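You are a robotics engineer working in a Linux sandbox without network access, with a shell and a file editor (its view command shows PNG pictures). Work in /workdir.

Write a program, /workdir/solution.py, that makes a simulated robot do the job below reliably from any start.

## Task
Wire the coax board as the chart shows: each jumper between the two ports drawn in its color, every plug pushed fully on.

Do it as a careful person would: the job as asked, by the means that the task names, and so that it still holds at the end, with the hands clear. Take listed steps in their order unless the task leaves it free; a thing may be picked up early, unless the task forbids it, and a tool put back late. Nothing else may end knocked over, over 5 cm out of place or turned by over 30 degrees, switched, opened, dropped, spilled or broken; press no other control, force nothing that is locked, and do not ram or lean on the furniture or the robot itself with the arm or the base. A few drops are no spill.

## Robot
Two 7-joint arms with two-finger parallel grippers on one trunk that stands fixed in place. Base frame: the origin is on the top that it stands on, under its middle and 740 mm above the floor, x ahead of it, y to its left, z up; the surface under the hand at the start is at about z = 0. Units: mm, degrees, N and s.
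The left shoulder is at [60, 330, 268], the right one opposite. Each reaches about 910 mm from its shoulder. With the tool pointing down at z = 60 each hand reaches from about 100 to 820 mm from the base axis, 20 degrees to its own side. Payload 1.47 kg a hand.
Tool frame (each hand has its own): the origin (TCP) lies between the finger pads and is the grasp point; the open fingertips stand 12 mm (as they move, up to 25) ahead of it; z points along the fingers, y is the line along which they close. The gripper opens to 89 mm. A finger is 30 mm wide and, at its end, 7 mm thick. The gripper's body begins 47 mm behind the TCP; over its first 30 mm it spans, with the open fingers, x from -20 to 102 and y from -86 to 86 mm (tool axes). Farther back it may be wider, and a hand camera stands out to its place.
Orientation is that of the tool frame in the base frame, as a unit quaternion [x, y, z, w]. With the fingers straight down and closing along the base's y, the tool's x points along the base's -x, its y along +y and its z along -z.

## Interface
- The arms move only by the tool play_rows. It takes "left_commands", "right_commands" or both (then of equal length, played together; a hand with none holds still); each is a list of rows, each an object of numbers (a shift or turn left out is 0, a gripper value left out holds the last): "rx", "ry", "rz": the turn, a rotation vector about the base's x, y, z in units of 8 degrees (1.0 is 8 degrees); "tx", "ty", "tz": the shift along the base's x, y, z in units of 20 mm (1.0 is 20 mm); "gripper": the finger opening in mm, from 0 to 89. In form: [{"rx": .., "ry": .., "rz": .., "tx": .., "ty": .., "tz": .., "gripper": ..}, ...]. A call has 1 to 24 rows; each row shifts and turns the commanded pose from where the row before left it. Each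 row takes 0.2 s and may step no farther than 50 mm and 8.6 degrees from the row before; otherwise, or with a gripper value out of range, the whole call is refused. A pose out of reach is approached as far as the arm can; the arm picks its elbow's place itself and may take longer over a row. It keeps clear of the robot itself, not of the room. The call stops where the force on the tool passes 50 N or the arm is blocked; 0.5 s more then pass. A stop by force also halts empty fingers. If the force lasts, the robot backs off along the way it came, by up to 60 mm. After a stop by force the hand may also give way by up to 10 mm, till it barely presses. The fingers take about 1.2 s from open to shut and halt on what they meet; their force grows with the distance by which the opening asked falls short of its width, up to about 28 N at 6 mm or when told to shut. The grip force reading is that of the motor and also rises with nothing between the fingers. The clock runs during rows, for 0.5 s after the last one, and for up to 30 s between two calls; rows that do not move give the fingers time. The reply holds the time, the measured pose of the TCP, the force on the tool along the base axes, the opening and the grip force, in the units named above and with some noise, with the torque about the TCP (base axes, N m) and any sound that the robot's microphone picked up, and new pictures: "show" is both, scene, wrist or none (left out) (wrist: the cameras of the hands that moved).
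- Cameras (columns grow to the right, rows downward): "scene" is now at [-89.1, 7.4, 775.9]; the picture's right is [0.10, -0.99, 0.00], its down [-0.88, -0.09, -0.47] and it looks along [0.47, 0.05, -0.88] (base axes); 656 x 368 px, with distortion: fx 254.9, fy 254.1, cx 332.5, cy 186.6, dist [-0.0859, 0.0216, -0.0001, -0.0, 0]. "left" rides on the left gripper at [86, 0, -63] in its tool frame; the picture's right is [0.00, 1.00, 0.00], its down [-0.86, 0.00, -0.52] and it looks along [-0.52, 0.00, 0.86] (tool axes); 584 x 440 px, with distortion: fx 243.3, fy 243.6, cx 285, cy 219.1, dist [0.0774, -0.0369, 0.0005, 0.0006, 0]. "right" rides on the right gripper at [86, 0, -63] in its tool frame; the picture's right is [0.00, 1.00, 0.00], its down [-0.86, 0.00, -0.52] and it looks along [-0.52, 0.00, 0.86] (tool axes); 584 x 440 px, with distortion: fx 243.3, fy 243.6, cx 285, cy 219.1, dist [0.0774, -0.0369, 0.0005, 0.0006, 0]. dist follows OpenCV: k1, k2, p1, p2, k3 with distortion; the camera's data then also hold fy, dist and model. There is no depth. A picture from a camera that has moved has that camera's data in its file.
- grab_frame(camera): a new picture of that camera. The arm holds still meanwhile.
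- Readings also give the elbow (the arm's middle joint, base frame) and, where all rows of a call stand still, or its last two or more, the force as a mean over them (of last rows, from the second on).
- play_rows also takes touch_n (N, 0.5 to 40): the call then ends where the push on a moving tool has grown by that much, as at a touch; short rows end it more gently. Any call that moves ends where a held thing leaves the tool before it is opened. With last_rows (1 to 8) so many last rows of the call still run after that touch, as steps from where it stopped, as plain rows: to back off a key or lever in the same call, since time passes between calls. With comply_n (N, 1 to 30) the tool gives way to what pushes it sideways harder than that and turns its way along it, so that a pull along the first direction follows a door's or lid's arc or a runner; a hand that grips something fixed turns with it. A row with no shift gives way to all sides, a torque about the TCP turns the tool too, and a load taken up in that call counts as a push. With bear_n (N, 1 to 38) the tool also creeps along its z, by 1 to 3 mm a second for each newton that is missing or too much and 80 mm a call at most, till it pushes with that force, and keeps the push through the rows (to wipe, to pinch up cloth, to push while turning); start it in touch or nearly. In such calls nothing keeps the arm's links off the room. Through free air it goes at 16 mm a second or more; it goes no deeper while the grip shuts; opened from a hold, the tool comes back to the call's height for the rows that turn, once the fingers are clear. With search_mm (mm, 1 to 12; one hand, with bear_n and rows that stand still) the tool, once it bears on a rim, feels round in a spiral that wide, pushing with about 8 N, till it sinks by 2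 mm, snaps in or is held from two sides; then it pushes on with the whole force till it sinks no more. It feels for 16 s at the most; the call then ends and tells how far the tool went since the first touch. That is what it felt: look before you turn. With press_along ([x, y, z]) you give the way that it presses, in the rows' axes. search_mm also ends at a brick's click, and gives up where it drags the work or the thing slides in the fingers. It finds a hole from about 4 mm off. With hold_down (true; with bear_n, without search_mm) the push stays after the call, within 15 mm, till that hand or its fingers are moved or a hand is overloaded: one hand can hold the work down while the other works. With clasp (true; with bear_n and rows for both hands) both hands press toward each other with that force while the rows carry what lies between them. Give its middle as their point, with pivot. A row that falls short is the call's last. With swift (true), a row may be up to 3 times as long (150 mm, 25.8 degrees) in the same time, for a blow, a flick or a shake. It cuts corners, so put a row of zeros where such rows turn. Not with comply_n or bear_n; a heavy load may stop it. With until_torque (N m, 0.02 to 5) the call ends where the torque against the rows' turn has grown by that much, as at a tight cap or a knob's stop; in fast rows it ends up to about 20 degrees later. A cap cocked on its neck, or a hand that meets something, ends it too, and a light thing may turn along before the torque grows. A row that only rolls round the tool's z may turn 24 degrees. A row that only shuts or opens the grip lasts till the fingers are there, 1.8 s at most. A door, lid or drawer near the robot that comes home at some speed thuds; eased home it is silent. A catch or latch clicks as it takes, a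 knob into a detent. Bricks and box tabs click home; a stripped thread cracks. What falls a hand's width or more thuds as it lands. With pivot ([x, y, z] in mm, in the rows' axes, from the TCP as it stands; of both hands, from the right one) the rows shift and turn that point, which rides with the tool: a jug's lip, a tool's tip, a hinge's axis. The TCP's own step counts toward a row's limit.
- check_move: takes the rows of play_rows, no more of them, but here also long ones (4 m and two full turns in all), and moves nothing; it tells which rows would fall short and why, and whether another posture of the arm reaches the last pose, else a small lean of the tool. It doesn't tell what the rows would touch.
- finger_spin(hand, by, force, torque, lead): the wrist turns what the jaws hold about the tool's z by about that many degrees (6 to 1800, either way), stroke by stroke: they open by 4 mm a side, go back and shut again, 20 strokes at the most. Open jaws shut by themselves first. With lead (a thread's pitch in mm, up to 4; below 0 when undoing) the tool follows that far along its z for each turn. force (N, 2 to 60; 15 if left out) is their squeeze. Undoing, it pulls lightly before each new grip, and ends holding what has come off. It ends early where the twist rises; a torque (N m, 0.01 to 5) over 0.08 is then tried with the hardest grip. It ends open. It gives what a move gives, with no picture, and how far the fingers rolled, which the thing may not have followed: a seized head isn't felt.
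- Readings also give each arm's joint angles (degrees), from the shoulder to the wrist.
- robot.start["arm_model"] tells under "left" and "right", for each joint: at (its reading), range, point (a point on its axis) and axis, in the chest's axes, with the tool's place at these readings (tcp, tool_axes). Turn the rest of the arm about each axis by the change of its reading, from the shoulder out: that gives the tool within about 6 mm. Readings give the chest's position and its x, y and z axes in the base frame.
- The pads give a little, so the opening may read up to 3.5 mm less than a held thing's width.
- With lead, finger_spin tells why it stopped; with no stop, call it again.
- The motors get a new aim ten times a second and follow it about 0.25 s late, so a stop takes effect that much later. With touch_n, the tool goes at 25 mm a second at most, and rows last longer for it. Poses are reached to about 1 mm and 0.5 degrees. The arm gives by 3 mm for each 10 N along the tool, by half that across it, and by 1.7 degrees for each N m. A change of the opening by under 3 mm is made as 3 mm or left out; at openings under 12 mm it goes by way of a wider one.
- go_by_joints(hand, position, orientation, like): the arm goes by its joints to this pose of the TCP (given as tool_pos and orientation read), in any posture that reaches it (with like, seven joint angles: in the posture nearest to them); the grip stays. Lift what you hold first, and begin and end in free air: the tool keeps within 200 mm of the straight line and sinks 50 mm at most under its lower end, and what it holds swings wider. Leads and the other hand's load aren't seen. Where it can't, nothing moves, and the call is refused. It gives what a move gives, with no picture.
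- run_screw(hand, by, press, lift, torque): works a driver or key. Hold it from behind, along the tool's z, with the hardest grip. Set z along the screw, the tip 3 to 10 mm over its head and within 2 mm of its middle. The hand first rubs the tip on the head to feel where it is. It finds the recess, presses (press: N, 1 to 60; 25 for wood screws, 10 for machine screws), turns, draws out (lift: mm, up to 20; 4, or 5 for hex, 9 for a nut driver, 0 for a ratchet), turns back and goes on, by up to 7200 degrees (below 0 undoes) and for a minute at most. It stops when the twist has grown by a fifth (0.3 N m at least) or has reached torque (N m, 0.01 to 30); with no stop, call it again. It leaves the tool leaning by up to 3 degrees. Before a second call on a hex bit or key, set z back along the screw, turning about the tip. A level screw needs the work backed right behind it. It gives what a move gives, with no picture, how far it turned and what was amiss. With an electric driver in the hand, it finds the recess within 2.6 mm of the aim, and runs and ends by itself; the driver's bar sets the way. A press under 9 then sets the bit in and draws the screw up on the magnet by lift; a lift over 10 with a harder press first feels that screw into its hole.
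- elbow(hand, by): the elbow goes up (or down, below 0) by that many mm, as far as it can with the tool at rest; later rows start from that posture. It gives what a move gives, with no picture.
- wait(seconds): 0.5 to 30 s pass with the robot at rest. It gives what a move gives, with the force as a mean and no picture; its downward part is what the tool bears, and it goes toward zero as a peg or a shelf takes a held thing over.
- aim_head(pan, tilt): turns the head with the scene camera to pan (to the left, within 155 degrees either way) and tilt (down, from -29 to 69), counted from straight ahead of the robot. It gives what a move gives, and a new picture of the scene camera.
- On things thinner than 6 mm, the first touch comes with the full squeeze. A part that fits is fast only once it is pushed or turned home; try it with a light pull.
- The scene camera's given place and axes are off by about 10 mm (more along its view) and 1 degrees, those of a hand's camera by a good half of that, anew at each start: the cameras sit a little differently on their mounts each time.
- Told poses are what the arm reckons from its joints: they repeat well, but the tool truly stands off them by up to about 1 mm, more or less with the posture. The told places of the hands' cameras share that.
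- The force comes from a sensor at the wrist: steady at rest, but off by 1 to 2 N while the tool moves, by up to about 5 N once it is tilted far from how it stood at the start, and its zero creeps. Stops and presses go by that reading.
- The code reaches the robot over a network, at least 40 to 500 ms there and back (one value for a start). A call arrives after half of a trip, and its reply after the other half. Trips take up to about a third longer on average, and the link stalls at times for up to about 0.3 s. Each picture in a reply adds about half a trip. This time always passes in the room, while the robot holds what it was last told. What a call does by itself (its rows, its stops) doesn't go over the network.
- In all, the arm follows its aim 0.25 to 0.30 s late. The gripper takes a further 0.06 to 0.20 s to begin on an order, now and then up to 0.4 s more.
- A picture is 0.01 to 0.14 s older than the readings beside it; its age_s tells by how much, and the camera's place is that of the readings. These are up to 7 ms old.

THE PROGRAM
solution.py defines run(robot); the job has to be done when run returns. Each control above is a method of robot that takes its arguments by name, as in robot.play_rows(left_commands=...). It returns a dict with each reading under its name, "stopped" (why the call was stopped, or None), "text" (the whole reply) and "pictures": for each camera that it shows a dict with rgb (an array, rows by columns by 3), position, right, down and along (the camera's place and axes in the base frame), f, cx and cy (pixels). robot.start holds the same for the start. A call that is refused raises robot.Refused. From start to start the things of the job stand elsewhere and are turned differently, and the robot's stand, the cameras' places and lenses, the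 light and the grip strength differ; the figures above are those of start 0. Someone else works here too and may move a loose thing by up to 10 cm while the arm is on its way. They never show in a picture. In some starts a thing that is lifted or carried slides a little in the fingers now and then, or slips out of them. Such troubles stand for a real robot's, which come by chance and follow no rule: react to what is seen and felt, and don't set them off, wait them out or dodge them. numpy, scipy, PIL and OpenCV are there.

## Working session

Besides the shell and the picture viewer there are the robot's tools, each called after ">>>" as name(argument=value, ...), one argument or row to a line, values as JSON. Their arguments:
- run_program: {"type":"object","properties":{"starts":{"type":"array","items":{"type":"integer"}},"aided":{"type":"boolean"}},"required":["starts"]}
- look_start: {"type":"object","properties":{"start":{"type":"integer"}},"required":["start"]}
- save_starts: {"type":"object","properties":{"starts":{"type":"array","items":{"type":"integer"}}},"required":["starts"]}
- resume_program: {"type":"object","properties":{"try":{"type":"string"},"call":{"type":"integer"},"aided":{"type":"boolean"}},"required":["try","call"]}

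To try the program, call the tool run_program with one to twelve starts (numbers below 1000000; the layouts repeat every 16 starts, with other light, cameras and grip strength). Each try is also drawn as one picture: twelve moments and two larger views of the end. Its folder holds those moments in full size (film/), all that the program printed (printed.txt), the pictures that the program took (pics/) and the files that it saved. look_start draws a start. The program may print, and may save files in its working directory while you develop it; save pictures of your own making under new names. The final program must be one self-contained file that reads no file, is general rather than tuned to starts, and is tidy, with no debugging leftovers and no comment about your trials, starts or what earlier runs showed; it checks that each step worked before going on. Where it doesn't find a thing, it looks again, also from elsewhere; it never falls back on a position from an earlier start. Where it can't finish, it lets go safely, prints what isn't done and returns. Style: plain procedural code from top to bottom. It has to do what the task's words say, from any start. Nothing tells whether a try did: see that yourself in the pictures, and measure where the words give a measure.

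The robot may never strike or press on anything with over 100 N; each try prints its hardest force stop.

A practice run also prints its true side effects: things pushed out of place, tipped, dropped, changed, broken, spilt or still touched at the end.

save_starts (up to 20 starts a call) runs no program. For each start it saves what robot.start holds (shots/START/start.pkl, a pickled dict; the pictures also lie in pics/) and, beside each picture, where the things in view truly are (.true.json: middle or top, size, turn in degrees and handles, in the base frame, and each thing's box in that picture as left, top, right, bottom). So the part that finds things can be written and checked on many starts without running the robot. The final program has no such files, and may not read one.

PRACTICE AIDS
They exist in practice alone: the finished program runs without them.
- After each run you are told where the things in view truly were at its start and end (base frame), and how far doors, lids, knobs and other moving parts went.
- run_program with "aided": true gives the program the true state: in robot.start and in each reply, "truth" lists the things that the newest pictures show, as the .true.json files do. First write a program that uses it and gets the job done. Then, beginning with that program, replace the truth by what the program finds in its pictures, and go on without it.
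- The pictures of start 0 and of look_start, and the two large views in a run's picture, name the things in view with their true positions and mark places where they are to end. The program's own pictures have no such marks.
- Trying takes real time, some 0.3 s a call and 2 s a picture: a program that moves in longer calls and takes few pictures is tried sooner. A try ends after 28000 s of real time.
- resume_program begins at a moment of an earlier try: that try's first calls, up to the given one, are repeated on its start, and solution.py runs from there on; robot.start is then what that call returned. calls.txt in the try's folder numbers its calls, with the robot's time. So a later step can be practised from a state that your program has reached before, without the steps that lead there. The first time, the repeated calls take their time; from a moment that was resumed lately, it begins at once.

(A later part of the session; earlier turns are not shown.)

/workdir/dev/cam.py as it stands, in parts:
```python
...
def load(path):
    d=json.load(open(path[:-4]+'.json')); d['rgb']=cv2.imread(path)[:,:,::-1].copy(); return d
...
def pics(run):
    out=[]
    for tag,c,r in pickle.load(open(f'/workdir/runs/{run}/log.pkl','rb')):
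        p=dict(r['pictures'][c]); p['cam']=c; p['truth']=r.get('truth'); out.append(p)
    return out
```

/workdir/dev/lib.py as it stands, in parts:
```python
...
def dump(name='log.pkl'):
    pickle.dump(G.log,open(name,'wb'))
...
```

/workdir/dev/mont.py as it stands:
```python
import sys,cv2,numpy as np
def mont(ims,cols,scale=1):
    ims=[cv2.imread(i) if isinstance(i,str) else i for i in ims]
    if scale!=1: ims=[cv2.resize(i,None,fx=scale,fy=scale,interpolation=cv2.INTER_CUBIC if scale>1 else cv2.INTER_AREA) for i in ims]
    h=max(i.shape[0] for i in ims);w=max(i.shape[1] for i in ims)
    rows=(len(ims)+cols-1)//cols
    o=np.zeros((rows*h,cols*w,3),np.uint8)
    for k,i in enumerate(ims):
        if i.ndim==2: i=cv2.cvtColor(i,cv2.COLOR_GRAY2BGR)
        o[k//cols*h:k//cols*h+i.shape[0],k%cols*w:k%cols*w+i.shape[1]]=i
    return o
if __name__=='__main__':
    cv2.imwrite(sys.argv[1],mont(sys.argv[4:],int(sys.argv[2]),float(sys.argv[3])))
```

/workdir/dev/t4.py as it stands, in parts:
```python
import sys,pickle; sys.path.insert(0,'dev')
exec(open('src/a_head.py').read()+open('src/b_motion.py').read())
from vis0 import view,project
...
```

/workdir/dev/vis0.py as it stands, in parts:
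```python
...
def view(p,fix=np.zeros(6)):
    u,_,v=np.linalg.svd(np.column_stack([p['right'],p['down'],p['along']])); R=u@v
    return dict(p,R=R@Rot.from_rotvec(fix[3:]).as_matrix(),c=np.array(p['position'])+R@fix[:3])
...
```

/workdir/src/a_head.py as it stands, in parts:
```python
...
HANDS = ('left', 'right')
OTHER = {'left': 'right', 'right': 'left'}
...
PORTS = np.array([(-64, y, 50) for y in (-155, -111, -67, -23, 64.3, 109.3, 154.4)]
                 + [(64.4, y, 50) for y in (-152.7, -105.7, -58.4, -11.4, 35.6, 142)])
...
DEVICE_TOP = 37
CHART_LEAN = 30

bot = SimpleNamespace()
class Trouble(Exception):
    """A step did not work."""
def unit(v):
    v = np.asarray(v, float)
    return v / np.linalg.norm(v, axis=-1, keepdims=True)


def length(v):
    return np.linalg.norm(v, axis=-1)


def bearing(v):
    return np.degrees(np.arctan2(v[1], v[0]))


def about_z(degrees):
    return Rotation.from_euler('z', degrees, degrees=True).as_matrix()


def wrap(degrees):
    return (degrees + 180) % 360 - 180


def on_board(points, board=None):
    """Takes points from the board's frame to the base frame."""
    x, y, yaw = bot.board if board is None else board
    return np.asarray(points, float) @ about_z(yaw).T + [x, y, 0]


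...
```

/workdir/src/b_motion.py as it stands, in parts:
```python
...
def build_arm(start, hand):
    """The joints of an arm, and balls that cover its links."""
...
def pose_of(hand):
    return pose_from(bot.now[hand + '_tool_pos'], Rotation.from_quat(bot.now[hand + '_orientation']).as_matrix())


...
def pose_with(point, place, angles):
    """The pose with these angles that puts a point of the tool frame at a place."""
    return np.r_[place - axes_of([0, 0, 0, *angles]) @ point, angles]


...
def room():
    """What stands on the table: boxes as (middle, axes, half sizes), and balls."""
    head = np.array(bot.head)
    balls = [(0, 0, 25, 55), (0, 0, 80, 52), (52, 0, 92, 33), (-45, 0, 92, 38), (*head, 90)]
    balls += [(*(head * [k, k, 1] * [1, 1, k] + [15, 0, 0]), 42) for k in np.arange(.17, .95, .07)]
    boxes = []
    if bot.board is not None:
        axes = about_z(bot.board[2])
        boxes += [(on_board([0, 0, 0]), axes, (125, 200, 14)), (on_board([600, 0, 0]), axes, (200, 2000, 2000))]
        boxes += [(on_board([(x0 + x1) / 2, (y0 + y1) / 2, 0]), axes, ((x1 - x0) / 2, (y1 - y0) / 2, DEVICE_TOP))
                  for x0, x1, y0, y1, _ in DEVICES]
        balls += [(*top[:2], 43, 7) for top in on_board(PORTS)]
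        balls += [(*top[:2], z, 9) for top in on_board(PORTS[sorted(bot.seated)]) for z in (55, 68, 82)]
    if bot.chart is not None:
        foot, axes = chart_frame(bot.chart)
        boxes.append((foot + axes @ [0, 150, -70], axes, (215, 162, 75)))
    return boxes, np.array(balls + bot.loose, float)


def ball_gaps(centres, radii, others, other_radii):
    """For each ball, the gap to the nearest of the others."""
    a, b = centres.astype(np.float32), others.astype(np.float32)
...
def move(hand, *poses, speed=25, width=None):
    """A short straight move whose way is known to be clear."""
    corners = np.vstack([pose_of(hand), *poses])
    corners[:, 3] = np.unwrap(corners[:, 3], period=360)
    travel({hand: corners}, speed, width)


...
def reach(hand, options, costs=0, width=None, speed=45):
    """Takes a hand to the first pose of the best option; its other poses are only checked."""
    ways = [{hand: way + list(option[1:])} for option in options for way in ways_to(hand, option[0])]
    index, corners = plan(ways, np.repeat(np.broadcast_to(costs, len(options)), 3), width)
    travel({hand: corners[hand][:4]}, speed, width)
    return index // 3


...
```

View /workdir/dev/a.png

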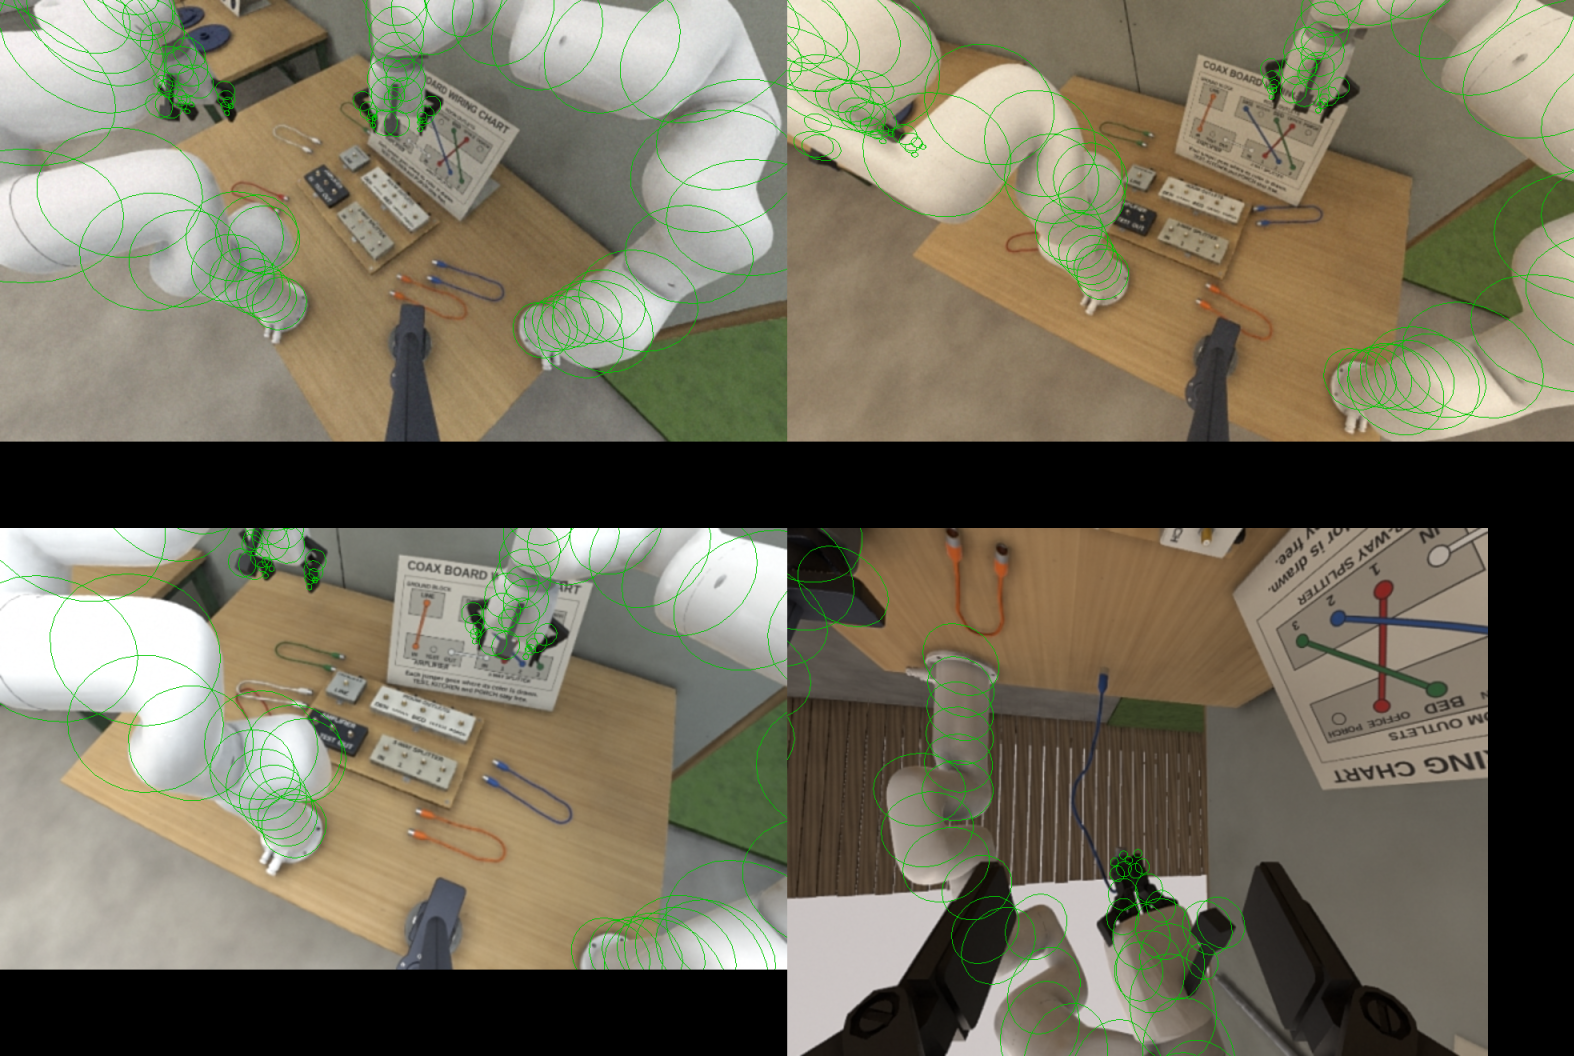

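```bash
cd /workdir && cat > src/c_see.py <<'EOF'
# ---------------------------------------------------------------- pictures

def view_of(picture, fix=np.zeros(6)):
    """A picture with its camera's place and axes, corrected by a shift and a turn on the mount."""
    u, _, v = np.linalg.svd(np.column_stack([picture['right'], picture['down'], picture['along']]))
    return SimpleNamespace(picture=picture, rgb=picture['rgb'], f=picture['f'], place=picture['position'] + u @ v @ fix[:3],
                           axes=u @ v @ Rotation.from_rotvec(fix[3:]).as_matrix())


def look(hand):
    return view_of(bot.robot.grab_frame(camera=hand)['pictures'][hand], bot.fix[hand])


def project(view, points):
    seen, lens = (np.asarray(points, float) - view.place) @ view.axes, view.picture
    x, y = (seen[..., k] / np.maximum(seen[..., 2], 1e-3) for k in (0, 1))
    k1, k2, p1, p2, k3 = lens['dist']
    s = np.minimum(x * x + y * y, 3)
    gain = 1 + s * (k1 + s * (k2 + s * k3))
    return np.stack([lens['f'] * (x * gain + 2 * p1 * x * y + p2 * (s + 2 * x * x)) + lens['cx'],
                     lens['fy'] * (y * gain + p1 * (s + 2 * y * y) + 2 * p2 * x * y) + lens['cy']], -1)


def rays(view, pixels):
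    lens = view.picture
    matrix = np.array([[lens['f'], 0, lens['cx']], [0, lens['fy'], lens['cy']], [0, 0, 1.]])
    flat = cv2.undistortPoints(np.reshape(pixels, (-1, 1, 2)).astype(float), matrix, np.array(lens['dist'], float))
    return unit(np.c_[flat[:, 0], np.ones(len(flat))] @ view.axes.T)


def sample(view, image, points, how=cv2.INTER_LINEAR):
    """The image's values at a grid of points in the room; not a number outside the picture."""
    pixels = project(view, points).clip(-9, 9999).astype(np.float32)
    return cv2.remap(image, pixels[..., 0], pixels[..., 1], how, borderValue=(np.nan,) * 4)


def grid(origin, down, across, rows, columns):
    return origin + np.arange(rows)[:, None, None] * np.asarray(down) + np.arange(columns)[:, None] * np.asarray(across)


def blurred(image, sigma):
    return cv2.GaussianBlur(np.asarray(image, np.float32), (0, 0), sigma)


def peak(scores):
    return np.unravel_index(scores.argmax(), scores.shape)


def view_pose(target, distance, yaw, tilt, above=8):
    """The pose from which the hand camera shows a target so many degrees above the picture's middle."""
    angle = np.radians(31 - above)
    return pose_with(CAMERA + distance * np.array([-np.sin(angle), 0, np.cos(angle)]), target, (yaw, tilt, 0))


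def look_at(hand, target, distances, yaws, tilts, above=8, width=89):
    """Takes a picture of a place from the handiest of these distances and angles."""
    options = [[view_pose(target, d, yaw, tilt, above)] for d in distances for yaw in yaws for tilt in tilts]
    costs = [.01 * abs(d - distances[0]) + .03 * abs(tilt - tilts[0]) for d in distances for _ in yaws for tilt in tilts]
    reach(hand, options, costs, width)
    return look(hand)


# ---------------------------------------------------------------- the board and the chart

def match_board(view):
    """How well and where the pattern of the four devices shows in a picture."""
    x, y = np.meshgrid(np.arange(-116, 117, 4), np.arange(-196, 197, 4), indexing='ij')
    neutral, bright = np.zeros((2, *x.shape), np.float32)
    for x0, x1, y0, y1, brightness in DEVICES:
        inside = (x > x0) & (x < x1) & (y > y0) & (y < y1)
        neutral[inside], bright[inside] = 1, brightness - .55
    logs = np.log(blurred(view.rgb, 1) + 8)
    features, best = np.dstack([logs[..., 2] - logs[..., 0], logs.mean(2)]), (-9, None)
    for yaw in np.arange(-75, 76, 2.5):
        axes = about_z(yaw)
        corner = [350, 150, DEVICE_TOP] - axes @ [500, 600, 0]
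        top = sample(view, features, grid(corner, 4 * axes[:, 0], 4 * axes[:, 1], 250, 300))
        shown = np.isfinite(top[..., :1])
        top = np.where(shown, top, np.median(features[::8, ::8], (0, 1)))
        score = (cv2.matchTemplate(top[..., 0], neutral, cv2.TM_CCOEFF_NORMED)
                 + cv2.matchTemplate(top[..., 1], bright, cv2.TM_CCOEFF_NORMED) / 2)
        score[cv2.matchTemplate(shown.astype(np.float32), np.ones_like(bright), cv2.TM_CCORR) < .7 * bright.size] = -1
        i, j = peak(score)
        if score[i, j] > best[0]:
            best = score[i, j], np.r_[(corner + axes @ [4 * i + 116, 4 * j + 196, 0])[:2], yaw]
    return best


def port_pixel(view, top, search):
    """The pixel of the dark dot on a bare port that is within so many mm of where it is expected."""
    step, sight = .25, top - view.place
    if sight[2] > -.45 * length(sight) or length(sight) > 300:
        return None
    n = int((search + 8) / step)
    area = grid(top - [n * step, n * step, 0], (step, 0, 0), (0, step, 0), 2 * n + 1, 2 * n + 1)
    patch = sample(view, view.rgb.astype(np.float32), area, cv2.INTER_CUBIC).clip(0)
    if not np.isfinite(patch).all():
        return None
    near = grid(np.array([-8, -8]), (step, 0), (0, step), 65, 65)
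    foot = 9 * sight[:2] / sight[2]
    along = (near @ foot / (foot @ foot + 1e-9)).clip(0, 1)
    blur = .7 * length(sight) / view.f / step
    brass = blurred((length(near - along[..., None] * foot) < 4.75) & (length(near) > 3.4), blur)
    score = cv2.matchTemplate(np.log((patch[..., 0] + 8) / (patch[..., 2] + 8)), brass, cv2.TM_CCOEFF_NORMED)
    i, j = peak(score)
    light, middle = patch[..., 0] + patch[..., 1], np.s_[i + 26:i + 39, j + 26:j + 39]
    dot = (blurred(light, 1.3 * blur + 2) - blurred(light, 2))[middle] / light[middle].mean()
    a, b = peak(dot)
    if score[i, j] < .55 or dot[a, b] < .006 or {a, b} & {0, 12}:
        return None
    fine = [(low - high) / (2 * (low - 2 * mid + high)) for low, mid, high in (dot[a - 1:a + 2, b], dot[a, b - 1:b + 2])]
    return project(view, area[i + 26 + a, j + 26 + b] + step * np.r_[fine, 0])


def fit_camera(pictures, guess):
    """The board's place and the camera's offset on its mount, from the ports in some pictures."""
    def errors(values):
        views = [view_of(picture, values[3:]) for picture in pictures]
        tops = on_board(PORTS, values[:3])
        return np.array([project(views[k], tops[port]) - pixel for k, port, pixel in dots]).reshape(-1, 2)

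    for search in (16, 5, 3):
        dots = [(k, port, port_pixel(view_of(picture, guess[3:]), top, search))
                for k, picture in enumerate(pictures) for port, top in enumerate(on_board(PORTS, guess[:3]))]
        dots = [dot for dot in dots if dot[2] is not None]
        guess = least_squares(lambda values: np.r_[errors(values).ravel(), values[3:6] / 30, values[6:] / .04], guess,
                              loss='soft_l1', f_scale=.5, x_scale='jac', max_nfev=40).x
    agreeing = [dot[0] for dot, error in zip(dots, length(errors(guess))) if error < .8]
    return guess, np.bincount(np.array(agreeing, int), minlength=len(pictures))


def chart_frame(chart):
    """The middle of the sheet's lower edge, and its axes: to the right, up, and out of its face."""
    lean = np.radians(CHART_LEAN)
    sheet = np.array([[0, np.sin(lean), -np.cos(lean)], [-1, 0, 0], [0, np.cos(lean), np.sin(lean)]])
    return np.array([*chart[:2], 0]), about_z(chart[2]) @ sheet


def sheet_picture(view, chart, image, step, half_width=210):
    """The chart seen from straight ahead; its rows run upward from its lower edge."""
    foot, axes = chart_frame(chart)
    return sample(view, image, grid(foot - half_width * axes[:, 0], step * axes[:, 1], step * axes[:, 0],
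                                    int(304 / step) + 1, int(2 * half_width / step) + 1))


EOF
cat > dev/m.py <<'EOF'
import sys,glob,pickle,time; sys.path.insert(0,'/workdir/dev')
exec(''.join(open(f).read() for f in sorted(glob.glob('/workdir/src/[a-y]_*.py'))))
from cam import pics,load
from mont import mont
np.set_printoptions(precision=2,suppress=True,linewidth=170)
def u8(im): return np.nan_to_num(im).clip(0,255).astype(np.uint8)[:,:,::-1].copy()
EOF
cat > dev/t5.py <<'EOF'
from m import *
import json
ims=[]
for s in (0,3,5,6,8,10):
    P=pics(f'009_start{s}'); t=time.time()
    for cam,k0 in (('left',8),('right',3)):
        sc,b=match_board(view_of(P[k0]))
        g,n=fit_camera([p for p in P if p['cam']==cam],np.r_[b,np.zeros(6)])
        print(s,cam,round(sc,2),b,g[:6],np.degrees(g[6:]),n,round(time.time()-t,1))
        if cam=='left': v=view_of(P[8],g[3:])
    T=[t for p in P for t in p['truth'] if 'chart' in t['name']][0]; print(T['centre'],T['yaw'])
    yaw=T['yaw']+90; c=np.r_[np.array(T['centre'][:2])-96.5*about_z(yaw)[:2,0],yaw]
    im=u8(sheet_picture(v,c,v.rgb.astype(np.float32),.7))
    for x,y,_ in PORTS: cv2.circle(im,(int((210-.95*y)/.7),int((162+.79*x)/.7)),3,(255,0,255),-1)
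    ims.append(im[::-1].copy())
cv2.imwrite('dev/a.png',mont(ims,3))
EOF
python3 dev/t5.py
```

```text
0 left 1.22 [406.57 161.31 -45.  ] [400.93 164.93 -44.54   0.2   -2.23  -2.08] [ 0.68  0.49 -0.25] [0 0 2 1 4 0] 0.7
0 right 1.15 [400.91 166.97 -45.  ] [399.96 164.32 -45.35  -0.63  -0.15   3.3 ] [ 0.41 -0.71 -0.02] [0 0 0 6 5 5 6] 1.6
[565.0, -26.0, 133.0] -131.0
3 left 1.11 [318. 250.   0.] [315.67 247.97   0.06  -1.27  -5.79   2.51] [-0.4  -0.31  0.13] [ 0  0 13  8 12  0] 0.7
3 right 1.13 [318. 246.   0.] [317.13 248.36  -0.48   0.21  -2.02   3.13] [ 0.15 -0.05  0.25] [0 0 0 4 6 5 6] 1.5
[592.0, 351.0, 133.0] -92.0
5 left 1.12 [310. 246.   0.] [315.29 249.79  -0.07   2.1    2.5    7.89] [ 0.01  0.49 -0.18] [ 0  0 13  7 11  0] 0.7
5 right 1.14 [314. 246.   0.] [315.66 247.8   -0.14   0.79   2.43   3.45] [ 0.02  0.2  -0.27] [ 0  0  0 10  9  9  8] 1.5
[602.0, 124.0, 133.0] -96.0
6 left 1.14 [318. 242.   0.] [315.29 248.66  -0.14   3.81  -0.09  -5.36] [0.02 0.2  0.02] [ 0  0 12  8 12  0] 0.7
6 right 1.1 [314. 242.   0.] [316.44 248.57  -0.33   2.29  -1.21   9.47] [-0.19 -0.13  0.66] [0 0 0 7 6 6 6] 1.5
[603.0, 228.0, 133.0] -93.0
8 left 1.1 [322. 246.   0.] [316.66 249.06   0.27   1.93  -1.16   1.71] [ 0.32  0.26 -0.35] [ 0  0 13  8 12  0] 0.7
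8 right 1.15 [326. 254.   0.] [316.01 248.21   0.04  -2.96  -5.26  -8.99] [0.15 0.05 0.07] [0 0 0 9 8 8 9] 1.5
[614.0, 245.0, 133.0] -86.0
10 left 1.19 [370. 238.   0.] [365.84 247.89   0.05   3.82   0.75 -12.11] [0.12 0.59 0.05] [0 0 7 6 8 0] 0.7
10 right 1.17 [366. 242.   0.] [368.28 246.44  -1.39   6.18   6.08  -6.27] [ 0.13 -0.84  0.76] [0 0 0 5 7 7 8] 1.5
[635.0, 127.0, 133.0] -79.0
```

View /workdir/dev/a.png

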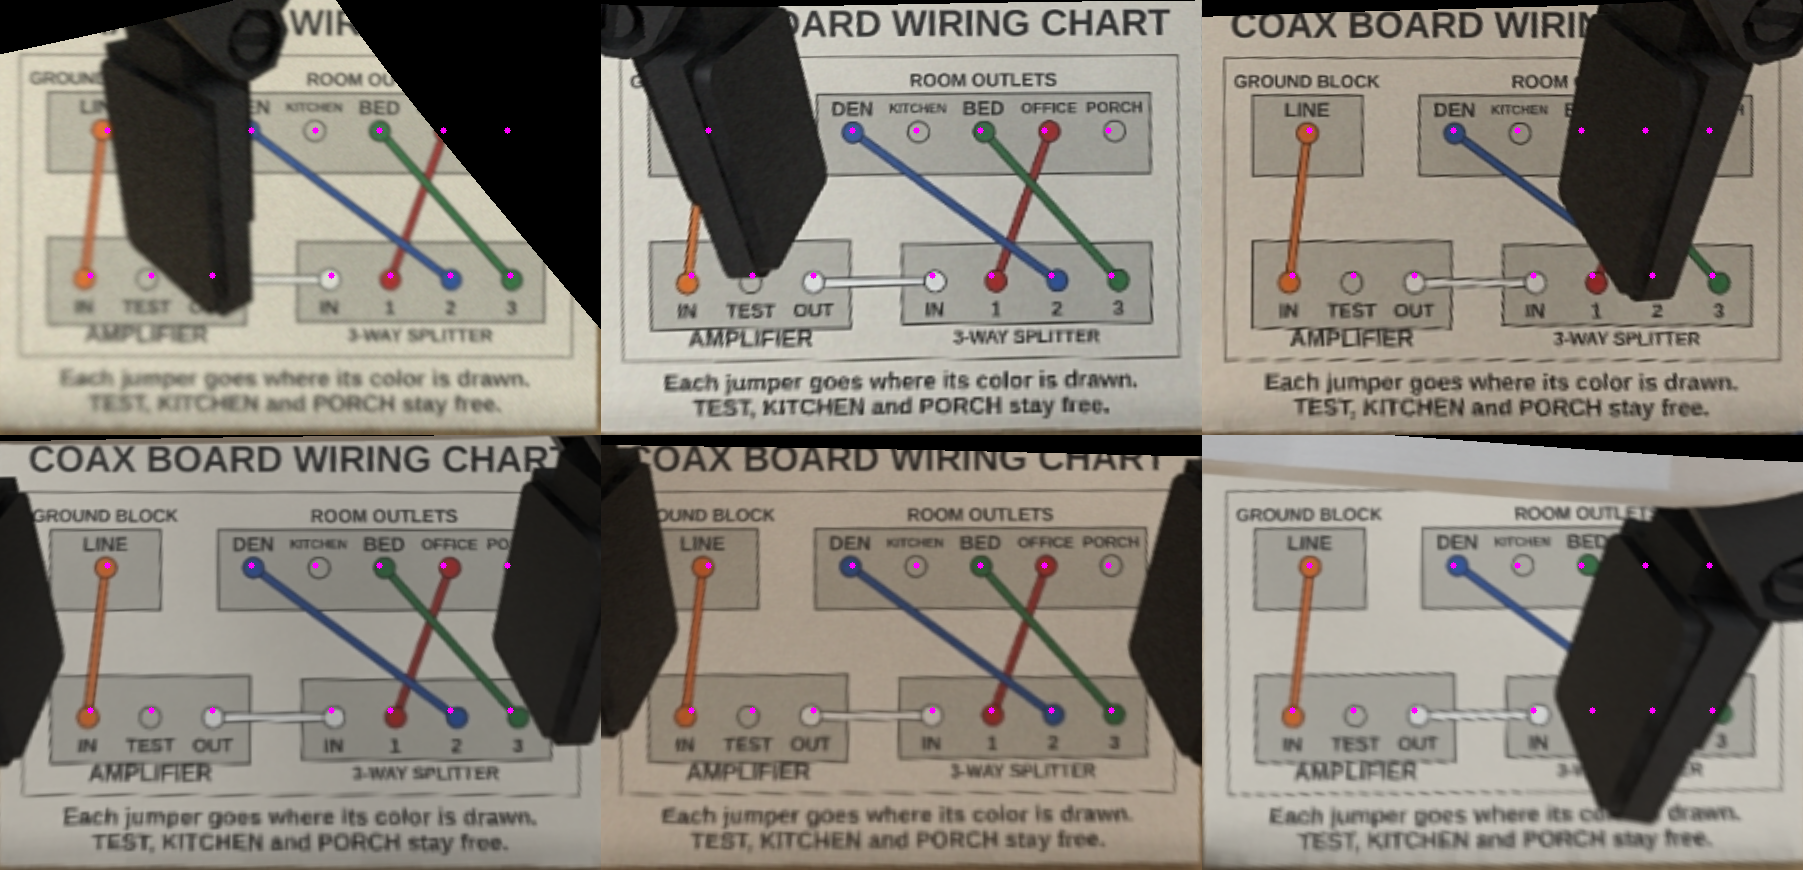

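```bash
cd /workdir && python3 - <<'EOF'
s=open('src/a_head.py').read()
s=s.replace("CHART_LEAN = 30\n",'''
# The chart leans back and draws the board nearly to scale. Its darker fields, as ranges across and up the sheet.
CHART_LEAN = 30
CHART_PORTS = np.c_[.5 - .965 * PORTS[:, 1], 159.5 + .82 * PORTS[:, 0]]
CHART_FIELDS = ((-176, -35, 75, 135), (1, 176, 76, 134), (-58, 175, 182, 239), (-174, -97, 182, 239),
                (-190, 190, 277, 297), (-165, 165, 12, 42))

# Colours as (log red/green, log blue/green) in white light.
TINTS = {'orange': (.65, -.7), 'red': (1.3, 0), 'blue': (-.55, .7), 'green': (-.65, -.5), 'white': (0, 0)}
''')
open('src/a_head.py','w').write(s)
s=open('src/b_motion.py').read()
s=s.replace('''        boxes.append((foot + axes @ [0, 150, -70], axes, (215, 162, 75)))
''','''        boxes.append((foot + axes @ [0, 150, -70], axes, (215, 162, 75)))
    elif bot.board is not None:
        boxes.append((on_board([400, 0, 0]), about_z(bot.board[2]), (240, 500, 275)))
    else:
        boxes.append((np.array([750, 150, 0]), np.eye(3), (600, 700, 275)))
''')
open('src/b_motion.py','w').write(s)
EOF
cat >> src/c_see.py <<'EOF'
def match_chart(view):
    """How well and where the chart's fields show in a picture."""
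    grey = np.log(blurred(view.rgb.mean(2), 1) + 8)
    up, across = np.meshgrid(np.arange(0, 305, 4), np.arange(-200, 201, 4), indexing='ij')
    pattern = np.ones(up.shape, np.float32)
    for left, right, low, high in CHART_FIELDS:
        pattern -= np.clip(np.minimum.reduce([across - left, right - across, up - low, high - up]) / 4 + .5, 0, 1)
    pattern = pattern - blurred(pattern, 8)

    def tried(middle, yaw, half_width):
        sheet = sheet_picture(view, (*middle[:2], yaw), grey, 4, half_width)
        paper = np.percentile(np.nan_to_num(sheet), 75)
        sheet = np.where(sheet > paper - 1.1, sheet.clip(paper - .6, paper + .3), paper - .2).astype(np.float32)
        score = cv2.matchTemplate(sheet - blurred(sheet, 8), pattern, cv2.TM_CCOEFF_NORMED)[0]
        return score.max(), *(middle[:2] - about_z(yaw)[:2, 1] * (4 * score.argmax() + 200 - half_width)), yaw

    best = max(tried(on_board([ahead, 0, 0]), bot.board[2] + turn, 520)
               for ahead in range(120, 360, 10) for turn in range(-28, 29, 4))
    for _ in range(2):
        best = max(tried(best[1:3] + about_z(best[3])[:2, :2] @ [ahead, aside], best[3] + turn, 212)
                   for ahead in range(-6, 7, 2) for aside in (0, 2) for turn in (-2, -1, 0, 1, 2))
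    return best[0], np.array(best[1:])


def tint_of(rgb):
    logs = np.log(np.asarray(rgb, np.float32) + 4)
    return np.stack([logs[..., 0] - logs[..., 1], logs[..., 2] - logs[..., 1]], -1)


def read_chart(view, chart):
    """The two ports of each colour, or None where the reading makes no sense."""
    sheet = sheet_picture(view, chart, view.rgb.astype(np.float32), 1)
    distance = length(grid(np.array([-15, -15]), (1, 0), (0, 1), 31, 31))
    marked = {}
    for port, (across, up) in enumerate(np.round(CHART_PORTS + [210, 0]).astype(int)):
        patch = sheet[up - 15:up + 16, across - 15:across + 16]
        if not np.isfinite(patch).all():
            return None
        ratio = (np.median(patch[distance < 4.5], 0) + 4) / (np.median(patch[(distance > 11) & (distance < 15)], 0) + 4)
        tint = np.log(ratio[[0, 2]] / ratio[1])
        if length(tint) > .25:
            colour = max((name for name in TINTS if name != 'white'), key=lambda name: unit(TINTS[name]) @ tint)
            marked.setdefault(colour, []).append(port)
        elif ratio.mean() > 1.11:
            marked.setdefault('white', []).append(port)
    return marked if len(marked) == len(TINTS) and all(len(ports) == 2 for ports in marked.values()) else None


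EOF
cat > src/f_survey.py <<'EOF'
# ---------------------------------------------------------------- getting to know the room

def park(hand):
    """Takes a hand out of the way, high up on its own side."""
    base = bot.arms[hand].points[0] * [1, 1, 0]
    headings = (60, 75, 45) if hand == 'left' else (10, -5, 25)
    reach(hand, [[np.r_[base + about_z(h) @ [330, 0, 420], h + turn, 0, 0]] for h in headings for turn in (-50, 0, 50)])


def find_board():
    score, board = max((match_board(view_of(p)) for p in bot.now['pictures'].values()), key=lambda match: match[0])
    for hand in HANDS:
        move(hand, np.r_[pose_of(hand)[:2], 420, pose_of(hand)[3:]], speed=45)
    for hand, target in (('right', (350, 150)), ('left', (350, 300)), ('right', (350, 0)), ('left', (250, 250))):
        if score > .9:
            break
        park(OTHER[hand])
        view = look_at(hand, np.r_[target, 0], (520,), range(0, 360, 30), (-10, 0))
        score, board = max((score, board), match_board(view), key=lambda match: match[0])
    if score < .7:
        raise Trouble('the board is not to be seen')
    bot.board = board


def find_chart():
    """Places the chart and returns what it shows."""
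    park('left')
    for distance, turn, tilt in ((350, 0, 25), (290, 0, 30), (330, 25, 15), (330, -25, 15), (430, 0, 10)):
        foot, axes = chart_frame(np.r_[on_board([200, 0, 0])[:2], bot.board[2]] if bot.chart is None else bot.chart)
        yaws = bearing(axes[:, 2]) + turn + np.array([0, -12, 12])
        try:
            view = look_at('right', foot + 170 * axes[:, 1], (distance,), yaws, (tilt, tilt - 15), above=14)
        except Trouble:
            continue
        score, chart = match_chart(view)
        if score > .45:
            bot.chart, bot.chart_view = chart, view
            wiring = read_chart(view, chart)
            if wiring:
                return wiring
    raise Trouble('the chart cannot be read')


def calibrate(hand):
    """Finds how a hand's camera sits on its mount, and where this hand has the ports."""
    pictures, yaws = [], []
    for count, (aside, distance, tilt) in enumerate(((-90, 190, -15), (-70, 165, 5), (-90, 175, -25), (60, 175, -10),
                                                     (-100, 150, -20), (90, 150, -20), (0, 200, 0))):
        free = [yaw for yaw in range(0, 360, 15) if all(abs(wrap(yaw - used)) > 75 for used in yaws[-2:])]
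        try:
            view = look_at(hand, on_board([0, aside, 50]), (distance, distance + 30), free, (tilt, tilt + 15))
        except Trouble:
            continue
        pictures.append(view.picture)
        yaws.append(pose_of(hand)[3])
        if len(pictures) >= 3:
            values, agreeing = fit_camera(pictures, np.r_[bot.board, np.zeros(6)])
            if (agreeing >= 4).sum() >= 3:
                bot.board, bot.boards[hand], bot.fix[hand] = values[:3], values[:3], values[3:]
                return
    raise Trouble('the ports are not to be seen')


EOF
cat > src/z_run.py <<'EOF'
def run(robot):
    bot.robot, bot.now, bot.head = robot, robot.start, robot.start['pictures']['scene']['position']
    bot.arms = {hand: build_arm(robot.start, hand) for hand in HANDS}
    bot.fix, bot.boards = {hand: np.zeros(6) for hand in HANDS}, {}
    bot.board, bot.chart, bot.seated, bot.loose = None, None, {}, []
    find_board()
    note('board', bot.board)
    wiring = find_chart()
    note('chart', bot.chart, wiring)
    calibrate('right')
    note('cal', bot.board, bot.fix['right'][:3], np.degrees(bot.fix['right'][3:]))
    for col in ('orange', 'blue'):
        if col == 'orange':
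            look_at('right', on_board([-60, -330, 0]), (400,), range(0, 360, 30), (-15, 0)); tag('survey')
        close('right', col)
    park('right')
    calibrate('left')
    note('cal', bot.board, bot.fix['left'][:3], np.degrees(bot.fix['left'][3:]))
    look_at('left', on_board([0, 330, 0]), (430,), range(0, 360, 30), (-15, 0)); tag('survey')
    for col in ('white', 'red', 'green'):
        close('left', col)
    park('left')

def close(hand, col):
    T = [t for t in LOG['truth'].values() if t['name'] == col + ' coax plug']
    if not T: return note('no truth', col)
    c = np.array(T[0]['centre'], float)
    try:
        look_at(hand, c, (190, 230), range(0, 360, 30), (-10, 10, 25)); tag('close ' + col)
    except Trouble as e: note(col, e)
EOF
cat > dev/tail.py <<'EOF'


# ---- development harness
import pickle as _pk, time as _tm, traceback as _tb
np.set_printoptions(precision=2, suppress=True, linewidth=200)
LOG = dict(pics=[], notes=[], truth={}, calls=0, replies=[])
def note(*a):
    s = '[%d %.0fs] ' % (LOG['calls'], bot.now['time_s']) + ' '.join(str(x) for x in a)
    LOG['notes'].append(s); open('notes.txt', 'a').write(s + '\n')
def tag(s): LOG['pics'][-1]['tag'] = s
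class _Spy:
    def __init__(self, robot): self._r = robot; self.start = robot.start; self.Refused = robot.Refused
    def __getattr__(self, name):
        f = getattr(self._r, name)
        def g(**k):
            r = f(**k); LOG['calls'] += 1
            LOG['replies'].append((LOG['calls'], name, {a: b for a, b in k.items() if 'commands' not in a}, {a: b for a, b in r.items() if a != 'pictures'}))
            if r.get('stopped') or r.get('heard'): note(name, 'stopped:', r.get('stopped'), 'heard:', r.get('heard'))
            for c, p in (r.get('pictures') or {}).items():
                LOG['pics'].append(dict(p, cam=c, call=LOG['calls'], truth=r.get('truth'), tag='', now={a: b for a, b in bot.now.items() if a not in ('pictures', 'text', 'truth')},
                                        state={a: _pk.loads(_pk.dumps(getattr(bot, a, None))) for a in ('fix', 'board', 'boards', 'chart', 'seated', 'white', 'held')}))
            for t in r.get('truth') or []: LOG['truth'][(t['name'], tuple(np.round(np.array(t['centre']) / 5)))] = t
            return r
        return g
_run = run
def run(robot):
    t = _tm.process_time()
    try: _run(_Spy(robot))
    except Exception: note(_tb.format_exc()); print('EXC', _tb.format_exc()[-300:])
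    finally:
        LOG['start'] = {a: b for a, b in robot.start.items()}
        note('cpu', round(_tm.process_time() - t)); _pk.dump(LOG, open('log.pkl', 'wb'))
EOF
cat > dev/build.sh <<'EOF'
cd /workdir; cat src/[a-z]_*.py > solution.py; [ "$1" = final ] || cat dev/tail.py >> solution.py; python3 -c "import ast;ast.parse(open('solution.py').read())"
EOF
sh dev/build.sh; cat > dev/t6.py <<'EOF'
from m import *
for s in (0,3,5,6,8,10):
    P=pics(f'009_start{s}'); t=time.time()
    bot.board=match_board(view_of(P[8]))[1]
    T=[t for p in P for t in p['truth'] if 'chart' in t['name']][0]
    yaw=T['yaw']+90; c=np.r_[np.array(T['centre'][:2])-96.5*about_z(yaw)[:2,0],yaw]
    for k in (1,2,3,8):
        sc,ch=match_chart(view_of(P[k])); print(s,k,round(sc,2),ch-c,read_chart(view_of(P[k]),ch),round(time.time()-t,1))
EOF
python3 dev/t6.py
```

```text
0 1 0.26 [-6.41 22.13 -4.  ] None 1.4
0 2 0.36 [ 4.32  5.47 -1.  ] None 2.3
0 3 0.29 [ 5.83  4.16 -1.  ] None 3.2
0 8 0.27 [15.92 -5.54  0.  ] None 4.1
3 1 0.43 [ 6.44 -0.37  1.  ] {'green': [0, 9], 'blue': [1, 11], 'red': [2, 8], 'white': [3, 4], 'orange': [6, 12]} 1.4
3 2 0.48 [ 6.51 -0.37  1.  ] {'green': [0, 9], 'blue': [1, 11], 'red': [2, 8], 'white': [3, 4], 'orange': [6, 12]} 2.3
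3 3 0.4 [8.37 1.63 1.  ] None 3.2
3 8 0.36 [6.48 7.63 1.  ] None 4.1
5 1 0.3 [-31.82 397.98   4.  ] None 1.3
5 2 0.43 [-0.19 -5.25  0.  ] None 2.2
5 3 0.37 [ 1.93 -3.53  0.  ] None 3.1
5 8 0.36 [ 1.37 -7.49  0.  ] None 3.9
6 1 0.33 [ 0.46 -5.02  0.  ] None 1.4
6 2 0.46 [1.02 0.96 1.  ] None 2.3
6 3 0.38 [5.01 2.68 0.  ] None 3.2
6 8 0.31 [ 0.53 -3.02 -1.  ] {'green': [0, 9], 'blue': [1, 11], 'red': [2, 8], 'white': [3, 4], 'orange': [6, 12]} 4.1
8 1 0.37 [ 9.37 -7.95  0.  ] None 1.3
8 2 0.37 [4.54 3.74 1.  ] {'green': [0, 9], 'blue': [1, 11], 'red': [2, 8], 'white': [3, 4], 'orange': [6, 12]} 2.3
8 3 0.36 [6.61 5.89 1.  ] None 3.2
8 8 0.37 [10.83 -0.53  0.  ] {'green': [0, 9], 'blue': [1, 11], 'red': [2, 8], 'white': [3, 4], 'orange': [6, 12]} 4.1
10 1 0.26 [-40.18 440.78  -5.  ] None 1.4
10 2 0.33 [-5.08 -8.36  2.  ] None 2.3
10 3 0.3 [-3.88 -4.02  0.  ] None 3.2
10 8 0.26 [ 86.04 425.36 -23.  ] None 4.1
```

```bash
cd /workdir && python3 - <<'EOF'
s=open('src/c_see.py').read()
old=s[s.index("        paper = np.percentile"):s.index("        return score.max(), *(middle")]
new='''        shown = np.nan_to_num(sheet) > np.percentile(np.nan_to_num(sheet), 85) - 1.3
        sheet = np.where(shown, sheet, 0)
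        detail = blurred(sheet, 1) / (blurred(shown, 1) + 1e-3) - blurred(sheet, 8) / (blurred(shown, 8) + 1e-3)
        score = cv2.matchTemplate(np.where(shown, detail.clip(-.15, .15), 0), pattern, cv2.TM_CCOEFF_NORMED)[0]
'''
s=s.replace(old,new)
open('src/c_see.py','w').write(s)
EOF
python3 dev/t6.py | cut -c1-60
```

```text
0 1 0.34 [ 18.66 -11.5   -1.  ] None 1.6
0 2 0.48 [ 4.55  2.62 -1.  ] None 2.7
0 3 0.41 [ 5.89  4.11 -1.  ] None 3.8
0 8 0.35 [13.3  -8.56  0.  ] None 4.9
3 1 0.55 [ 6.44 -0.37  1.  ] {'green': [0, 9], 'blue': [1, 1
3 2 0.58 [ 6.44 -2.37  1.  ] {'green': [0, 9], 'blue': [1, 1
3 3 0.52 [8.44 1.63 1.  ] None 3.9
3 8 0.5 [6.58 7.63 1.  ] None 5.1
5 1 0.41 [ -1.72 -15.14   0.  ] None 1.5
5 2 0.57 [-0.4  -7.24  0.  ] None 2.6
5 3 0.52 [ 2.   -3.54  0.  ] None 3.6
5 8 0.51 [-0.47 -7.23  0.  ] None 4.7
6 1 0.44 [ 2.32 -7.16  0.  ] None 1.4
6 2 0.56 [ 0.81 -1.03  1.  ] {'green': [0, 9], 'blue': [1, 1
6 3 0.49 [ 4.66 -3.31  1.  ] None 3.4
6 8 0.46 [ 0.67 -1.03 -1.  ] None 4.3
8 1 0.47 [ 9.37 -7.95  0.  ] None 1.3
8 2 0.51 [6.75 1.89 1.  ] {'green': [0, 9], 'blue': [1, 11],
8 3 0.48 [8.26 8.01 0.  ] None 3.3
8 8 0.5 [ 8.84 -0.67  0.  ] {'green': [0, 9], 'blue': [1, 11
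10 1 0.43 [ 3.7  -9.93  2.  ] None 1.5
10 2 0.45 [-3.54 -5.99  1.  ] None 2.6
10 3 0.42 [-3.88 -4.02  0.  ] None 3.6
10 8 0.35 [  3.72 -10.64   2.  ] None 4.6
```

```bash
cd /workdir && sh dev/build.sh
```

```text
(no output)
```

>>> run_program(
  starts=[0,13],
  aided=true,
)

```text
start 0: the program ran to its end; ended at 130 s after 43 calls; force stops 0; side effects: none; picture: runs/012_start0/film.png
truly, at the start (base frame, mm): orange coax jumper middle [111.0, -65.0, 3.0]; orange coax plug middle [119.0, 41.0, 7.0], turned 60.0 degrees; orange coax plug middle [165.0, 27.0, 7.0], turned 13.0 degrees; white coax jumper middle [653.0, 476.0, 3.0]; white coax plug middle [585.0, 394.0, 7.0], turned -17.0 degrees; white coax plug middle [628.0, 373.0, 7.0], turned 148.0 degrees; red coax jumper middle [399.0, 529.0, 3.0]; red coax plug middle [343.0, 438.0, 7.0], turned 1.0 degrees; red coax plug middle [389.0, 423.0, 7.0], turned 155.0 degrees; blue coax jumper middle [166.0, -159.0, 3.0]; blue coax plug middle [169.0, -52.0, 7.0], turned 29.0 degrees; blue coax plug middle [215.0, -64.0, 7.0], turned -4.0 degrees; green coax jumper middle [779.0, 264.0, 3.0]; green coax plug middle [691.0, 205.0, 7.0], turned -34.0 degrees; green coax plug middle [726.0, 172.0, 7.0], turned 132.0 degrees; wiring chart middle [565.0, -26.0, 133.0], turned -131.0 degrees
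truly, at the end (base frame, mm): orange coax jumper middle [111.0, -65.0, 3.0]; orange coax plug middle [119.0, 41.0, 7.0], turned 60.0 degrees; orange coax plug middle [165.0, 27.0, 7.0], turned 13.0 degrees; white coax jumper middle [653.0, 476.0, 3.0]; white coax plug middle [585.0, 394.0, 7.0], turned -17.0 degrees; white coax plug middle [628.0, 373.0, 7.0], turned 148.0 degrees; red coax jumper middle [399.0, 529.0, 3.0]; red coax plug middle [343.0, 438.0, 7.0], turned 1.0 degrees; red coax plug middle [389.0, 423.0, 7.0], turned 155.0 degrees; blue coax jumper middle [166.0, -159.0, 3.0]; blue coax plug middle [169.0, -52.0, 7.0], turned 29.0 degrees; blue coax plug middle [215.0, -64.0, 7.0], turned -4.0 degrees; green coax jumper middle [779.0, 264.0, 3.0]; green coax plug middle [691.0, 205.0, 7.0], turned -34.0 degrees; green coax plug middle [726.0, 172.0, 7.0], turned 132.0 degrees; wiring chart middle [565.0, -26.0, 133.0], turned -131.0 degrees

start 13: the program ran to its end; ended at 105 s after 38 calls; force stops 0; side effects: none; picture: runs/012_start13/film.png
truly, at the start (base frame, mm): orange coax jumper middle [212.0, -40.0, 3.0]; orange coax plug middle [146.0, 43.0, 7.0], turned 102.0 degrees; orange coax plug middle [189.0, 64.0, 7.0], turned 56.0 degrees; white coax jumper middle [351.0, 589.0, 3.0]; white coax plug middle [332.0, 484.0, 7.0], turned 12.0 degrees; white coax plug middle [380.0, 487.0, 7.0], turned 178.0 degrees; red coax jumper middle [224.0, 655.0, 3.0]; red coax plug middle [223.0, 548.0, 7.0], turned 32.0 degrees; red coax plug middle [270.0, 559.0, 7.0], turned -174.0 degrees; blue coax jumper middle [434.0, -145.0, 3.0]; blue coax plug middle [373.0, -57.0, 7.0], turned 65.0 degrees; blue coax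 plug middle [417.0, -39.0, 7.0], turned 33.0 degrees; green coax jumper middle [445.0, 589.0, 3.0]; green coax plug middle [416.0, 487.0, 7.0], turned 6.0 degrees; green coax plug middle [464.0, 484.0, 7.0], turned 172.0 degrees; wiring chart middle [655.0, 304.0, 133.0], turned -89.0 degrees
truly, at the end (base frame, mm): orange coax jumper middle [212.0, -40.0, 3.0]; orange coax plug middle [146.0, 43.0, 7.0], turned 102.0 degrees; orange coax plug middle [189.0, 64.0, 7.0], turned 56.0 degrees; white coax jumper middle [351.0, 589.0, 3.0]; white coax plug middle [332.0, 484.0, 7.0], turned 12.0 degrees; white coax plug middle [380.0, 487.0, 7.0], turned 178.0 degrees; red coax jumper middle [224.0, 655.0, 3.0]; red coax plug middle [223.0, 548.0, 7.0], turned 32.0 degrees; red coax plug middle [270.0, 559.0, 7.0], turned -174.0 degrees; blue coax jumper middle [434.0, -145.0, 3.0]; blue coax plug middle [373.0, -57.0, 7.0], turned 65.0 degrees; blue coax plug middle [417.0, -39.0, 7.0], turned 33.0 degrees; green coax jumper middle [445.0, 589.0, 3.0]; green coax plug middle [416.0, 487.0, 7.0], turned 6.0 degrees; green coax plug middle [464.0, 484.0, 7.0], turned 172.0 degrees
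```

```bash
cd /workdir; cat runs/012_*/notes.txt
```

```text
[2 5s] board [383.94 155.66 -45.  ]
[5 12s] chart [498.39  44.03 -42.  ] {'green': [0, 9], 'blue': [1, 11], 'red': [2, 8], 'white': [3, 4], 'orange': [6, 12]}
[11 29s] cal [400.49 164.59 -45.59] [-1.16 -0.83  3.02] [ 0.13 -0.57  0.28]
[30 92s] cal [398.97 164.91 -44.4 ] [ 0.56 -1.54 -2.23] [ 0.74  0.43 -0.47]
[43 130s] cpu 9
[2 5s] board [358. 246.   0.]
[5 12s] chart [554.07 308.     1.  ] {'green': [0, 9], 'blue': [1, 11], 'red': [2, 8], 'white': [3, 4], 'orange': [6, 12]}
[11 28s] cal [365.39 248.42   0.08] [-5.28  6.06  5.45] [ 0.36  0.15 -0.65]
[28 82s] cal [365.03 249.01  -0.01] [-2.7  -2.11 -5.68] [-0.2  -0.01 -0.25]
[38 105s] cpu 9
```

```bash
cd /workdir && cat >> dev/m.py <<'EOF'
def LOGof(run): return pickle.load(open(glob.glob(f'/workdir/runs/{run}')[0]+'/log.pkl','rb'))
def setup(L,p):
    st=L['start']; bot.arms={h:build_arm(st,h) for h in HANDS} if 'arm_model' in st else None; bot.head=st['pictures']['scene']['position'] if 'scene' in st.get('pictures',{}) else (-95,30,775)
    bot.now=p['now']; bot.loose=[]
    for a,b in p['state'].items(): setattr(bot,a,b)
    return view_of(p,bot.fix.get(p['cam'],np.zeros(6)))
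def lab(im,s):
    im=np.ascontiguousarray(im); cv2.putText(im,str(s),(3,16),0,0.6,(0,255,255),2); return im
EOF
cat > dev/v.py <<'EOF'
from m import *
L=LOGof(sys.argv[1]); P=L['pics']; idx=eval(sys.argv[4]) if len(sys.argv)>4 else range(len(P))
cv2.imwrite('/workdir/dev/a.png',mont([lab(u8(P[k]['rgb']),f"{k%len(P)} c{P[k]['call']} {P[k]['cam'][0]} {P[k]['tag']}") for k in idx],int(sys.argv[2]),float(sys.argv[3]))); print(len(P))
EOF
python3 dev/v.py 012_start0 4 0.8
```

```text
14
```

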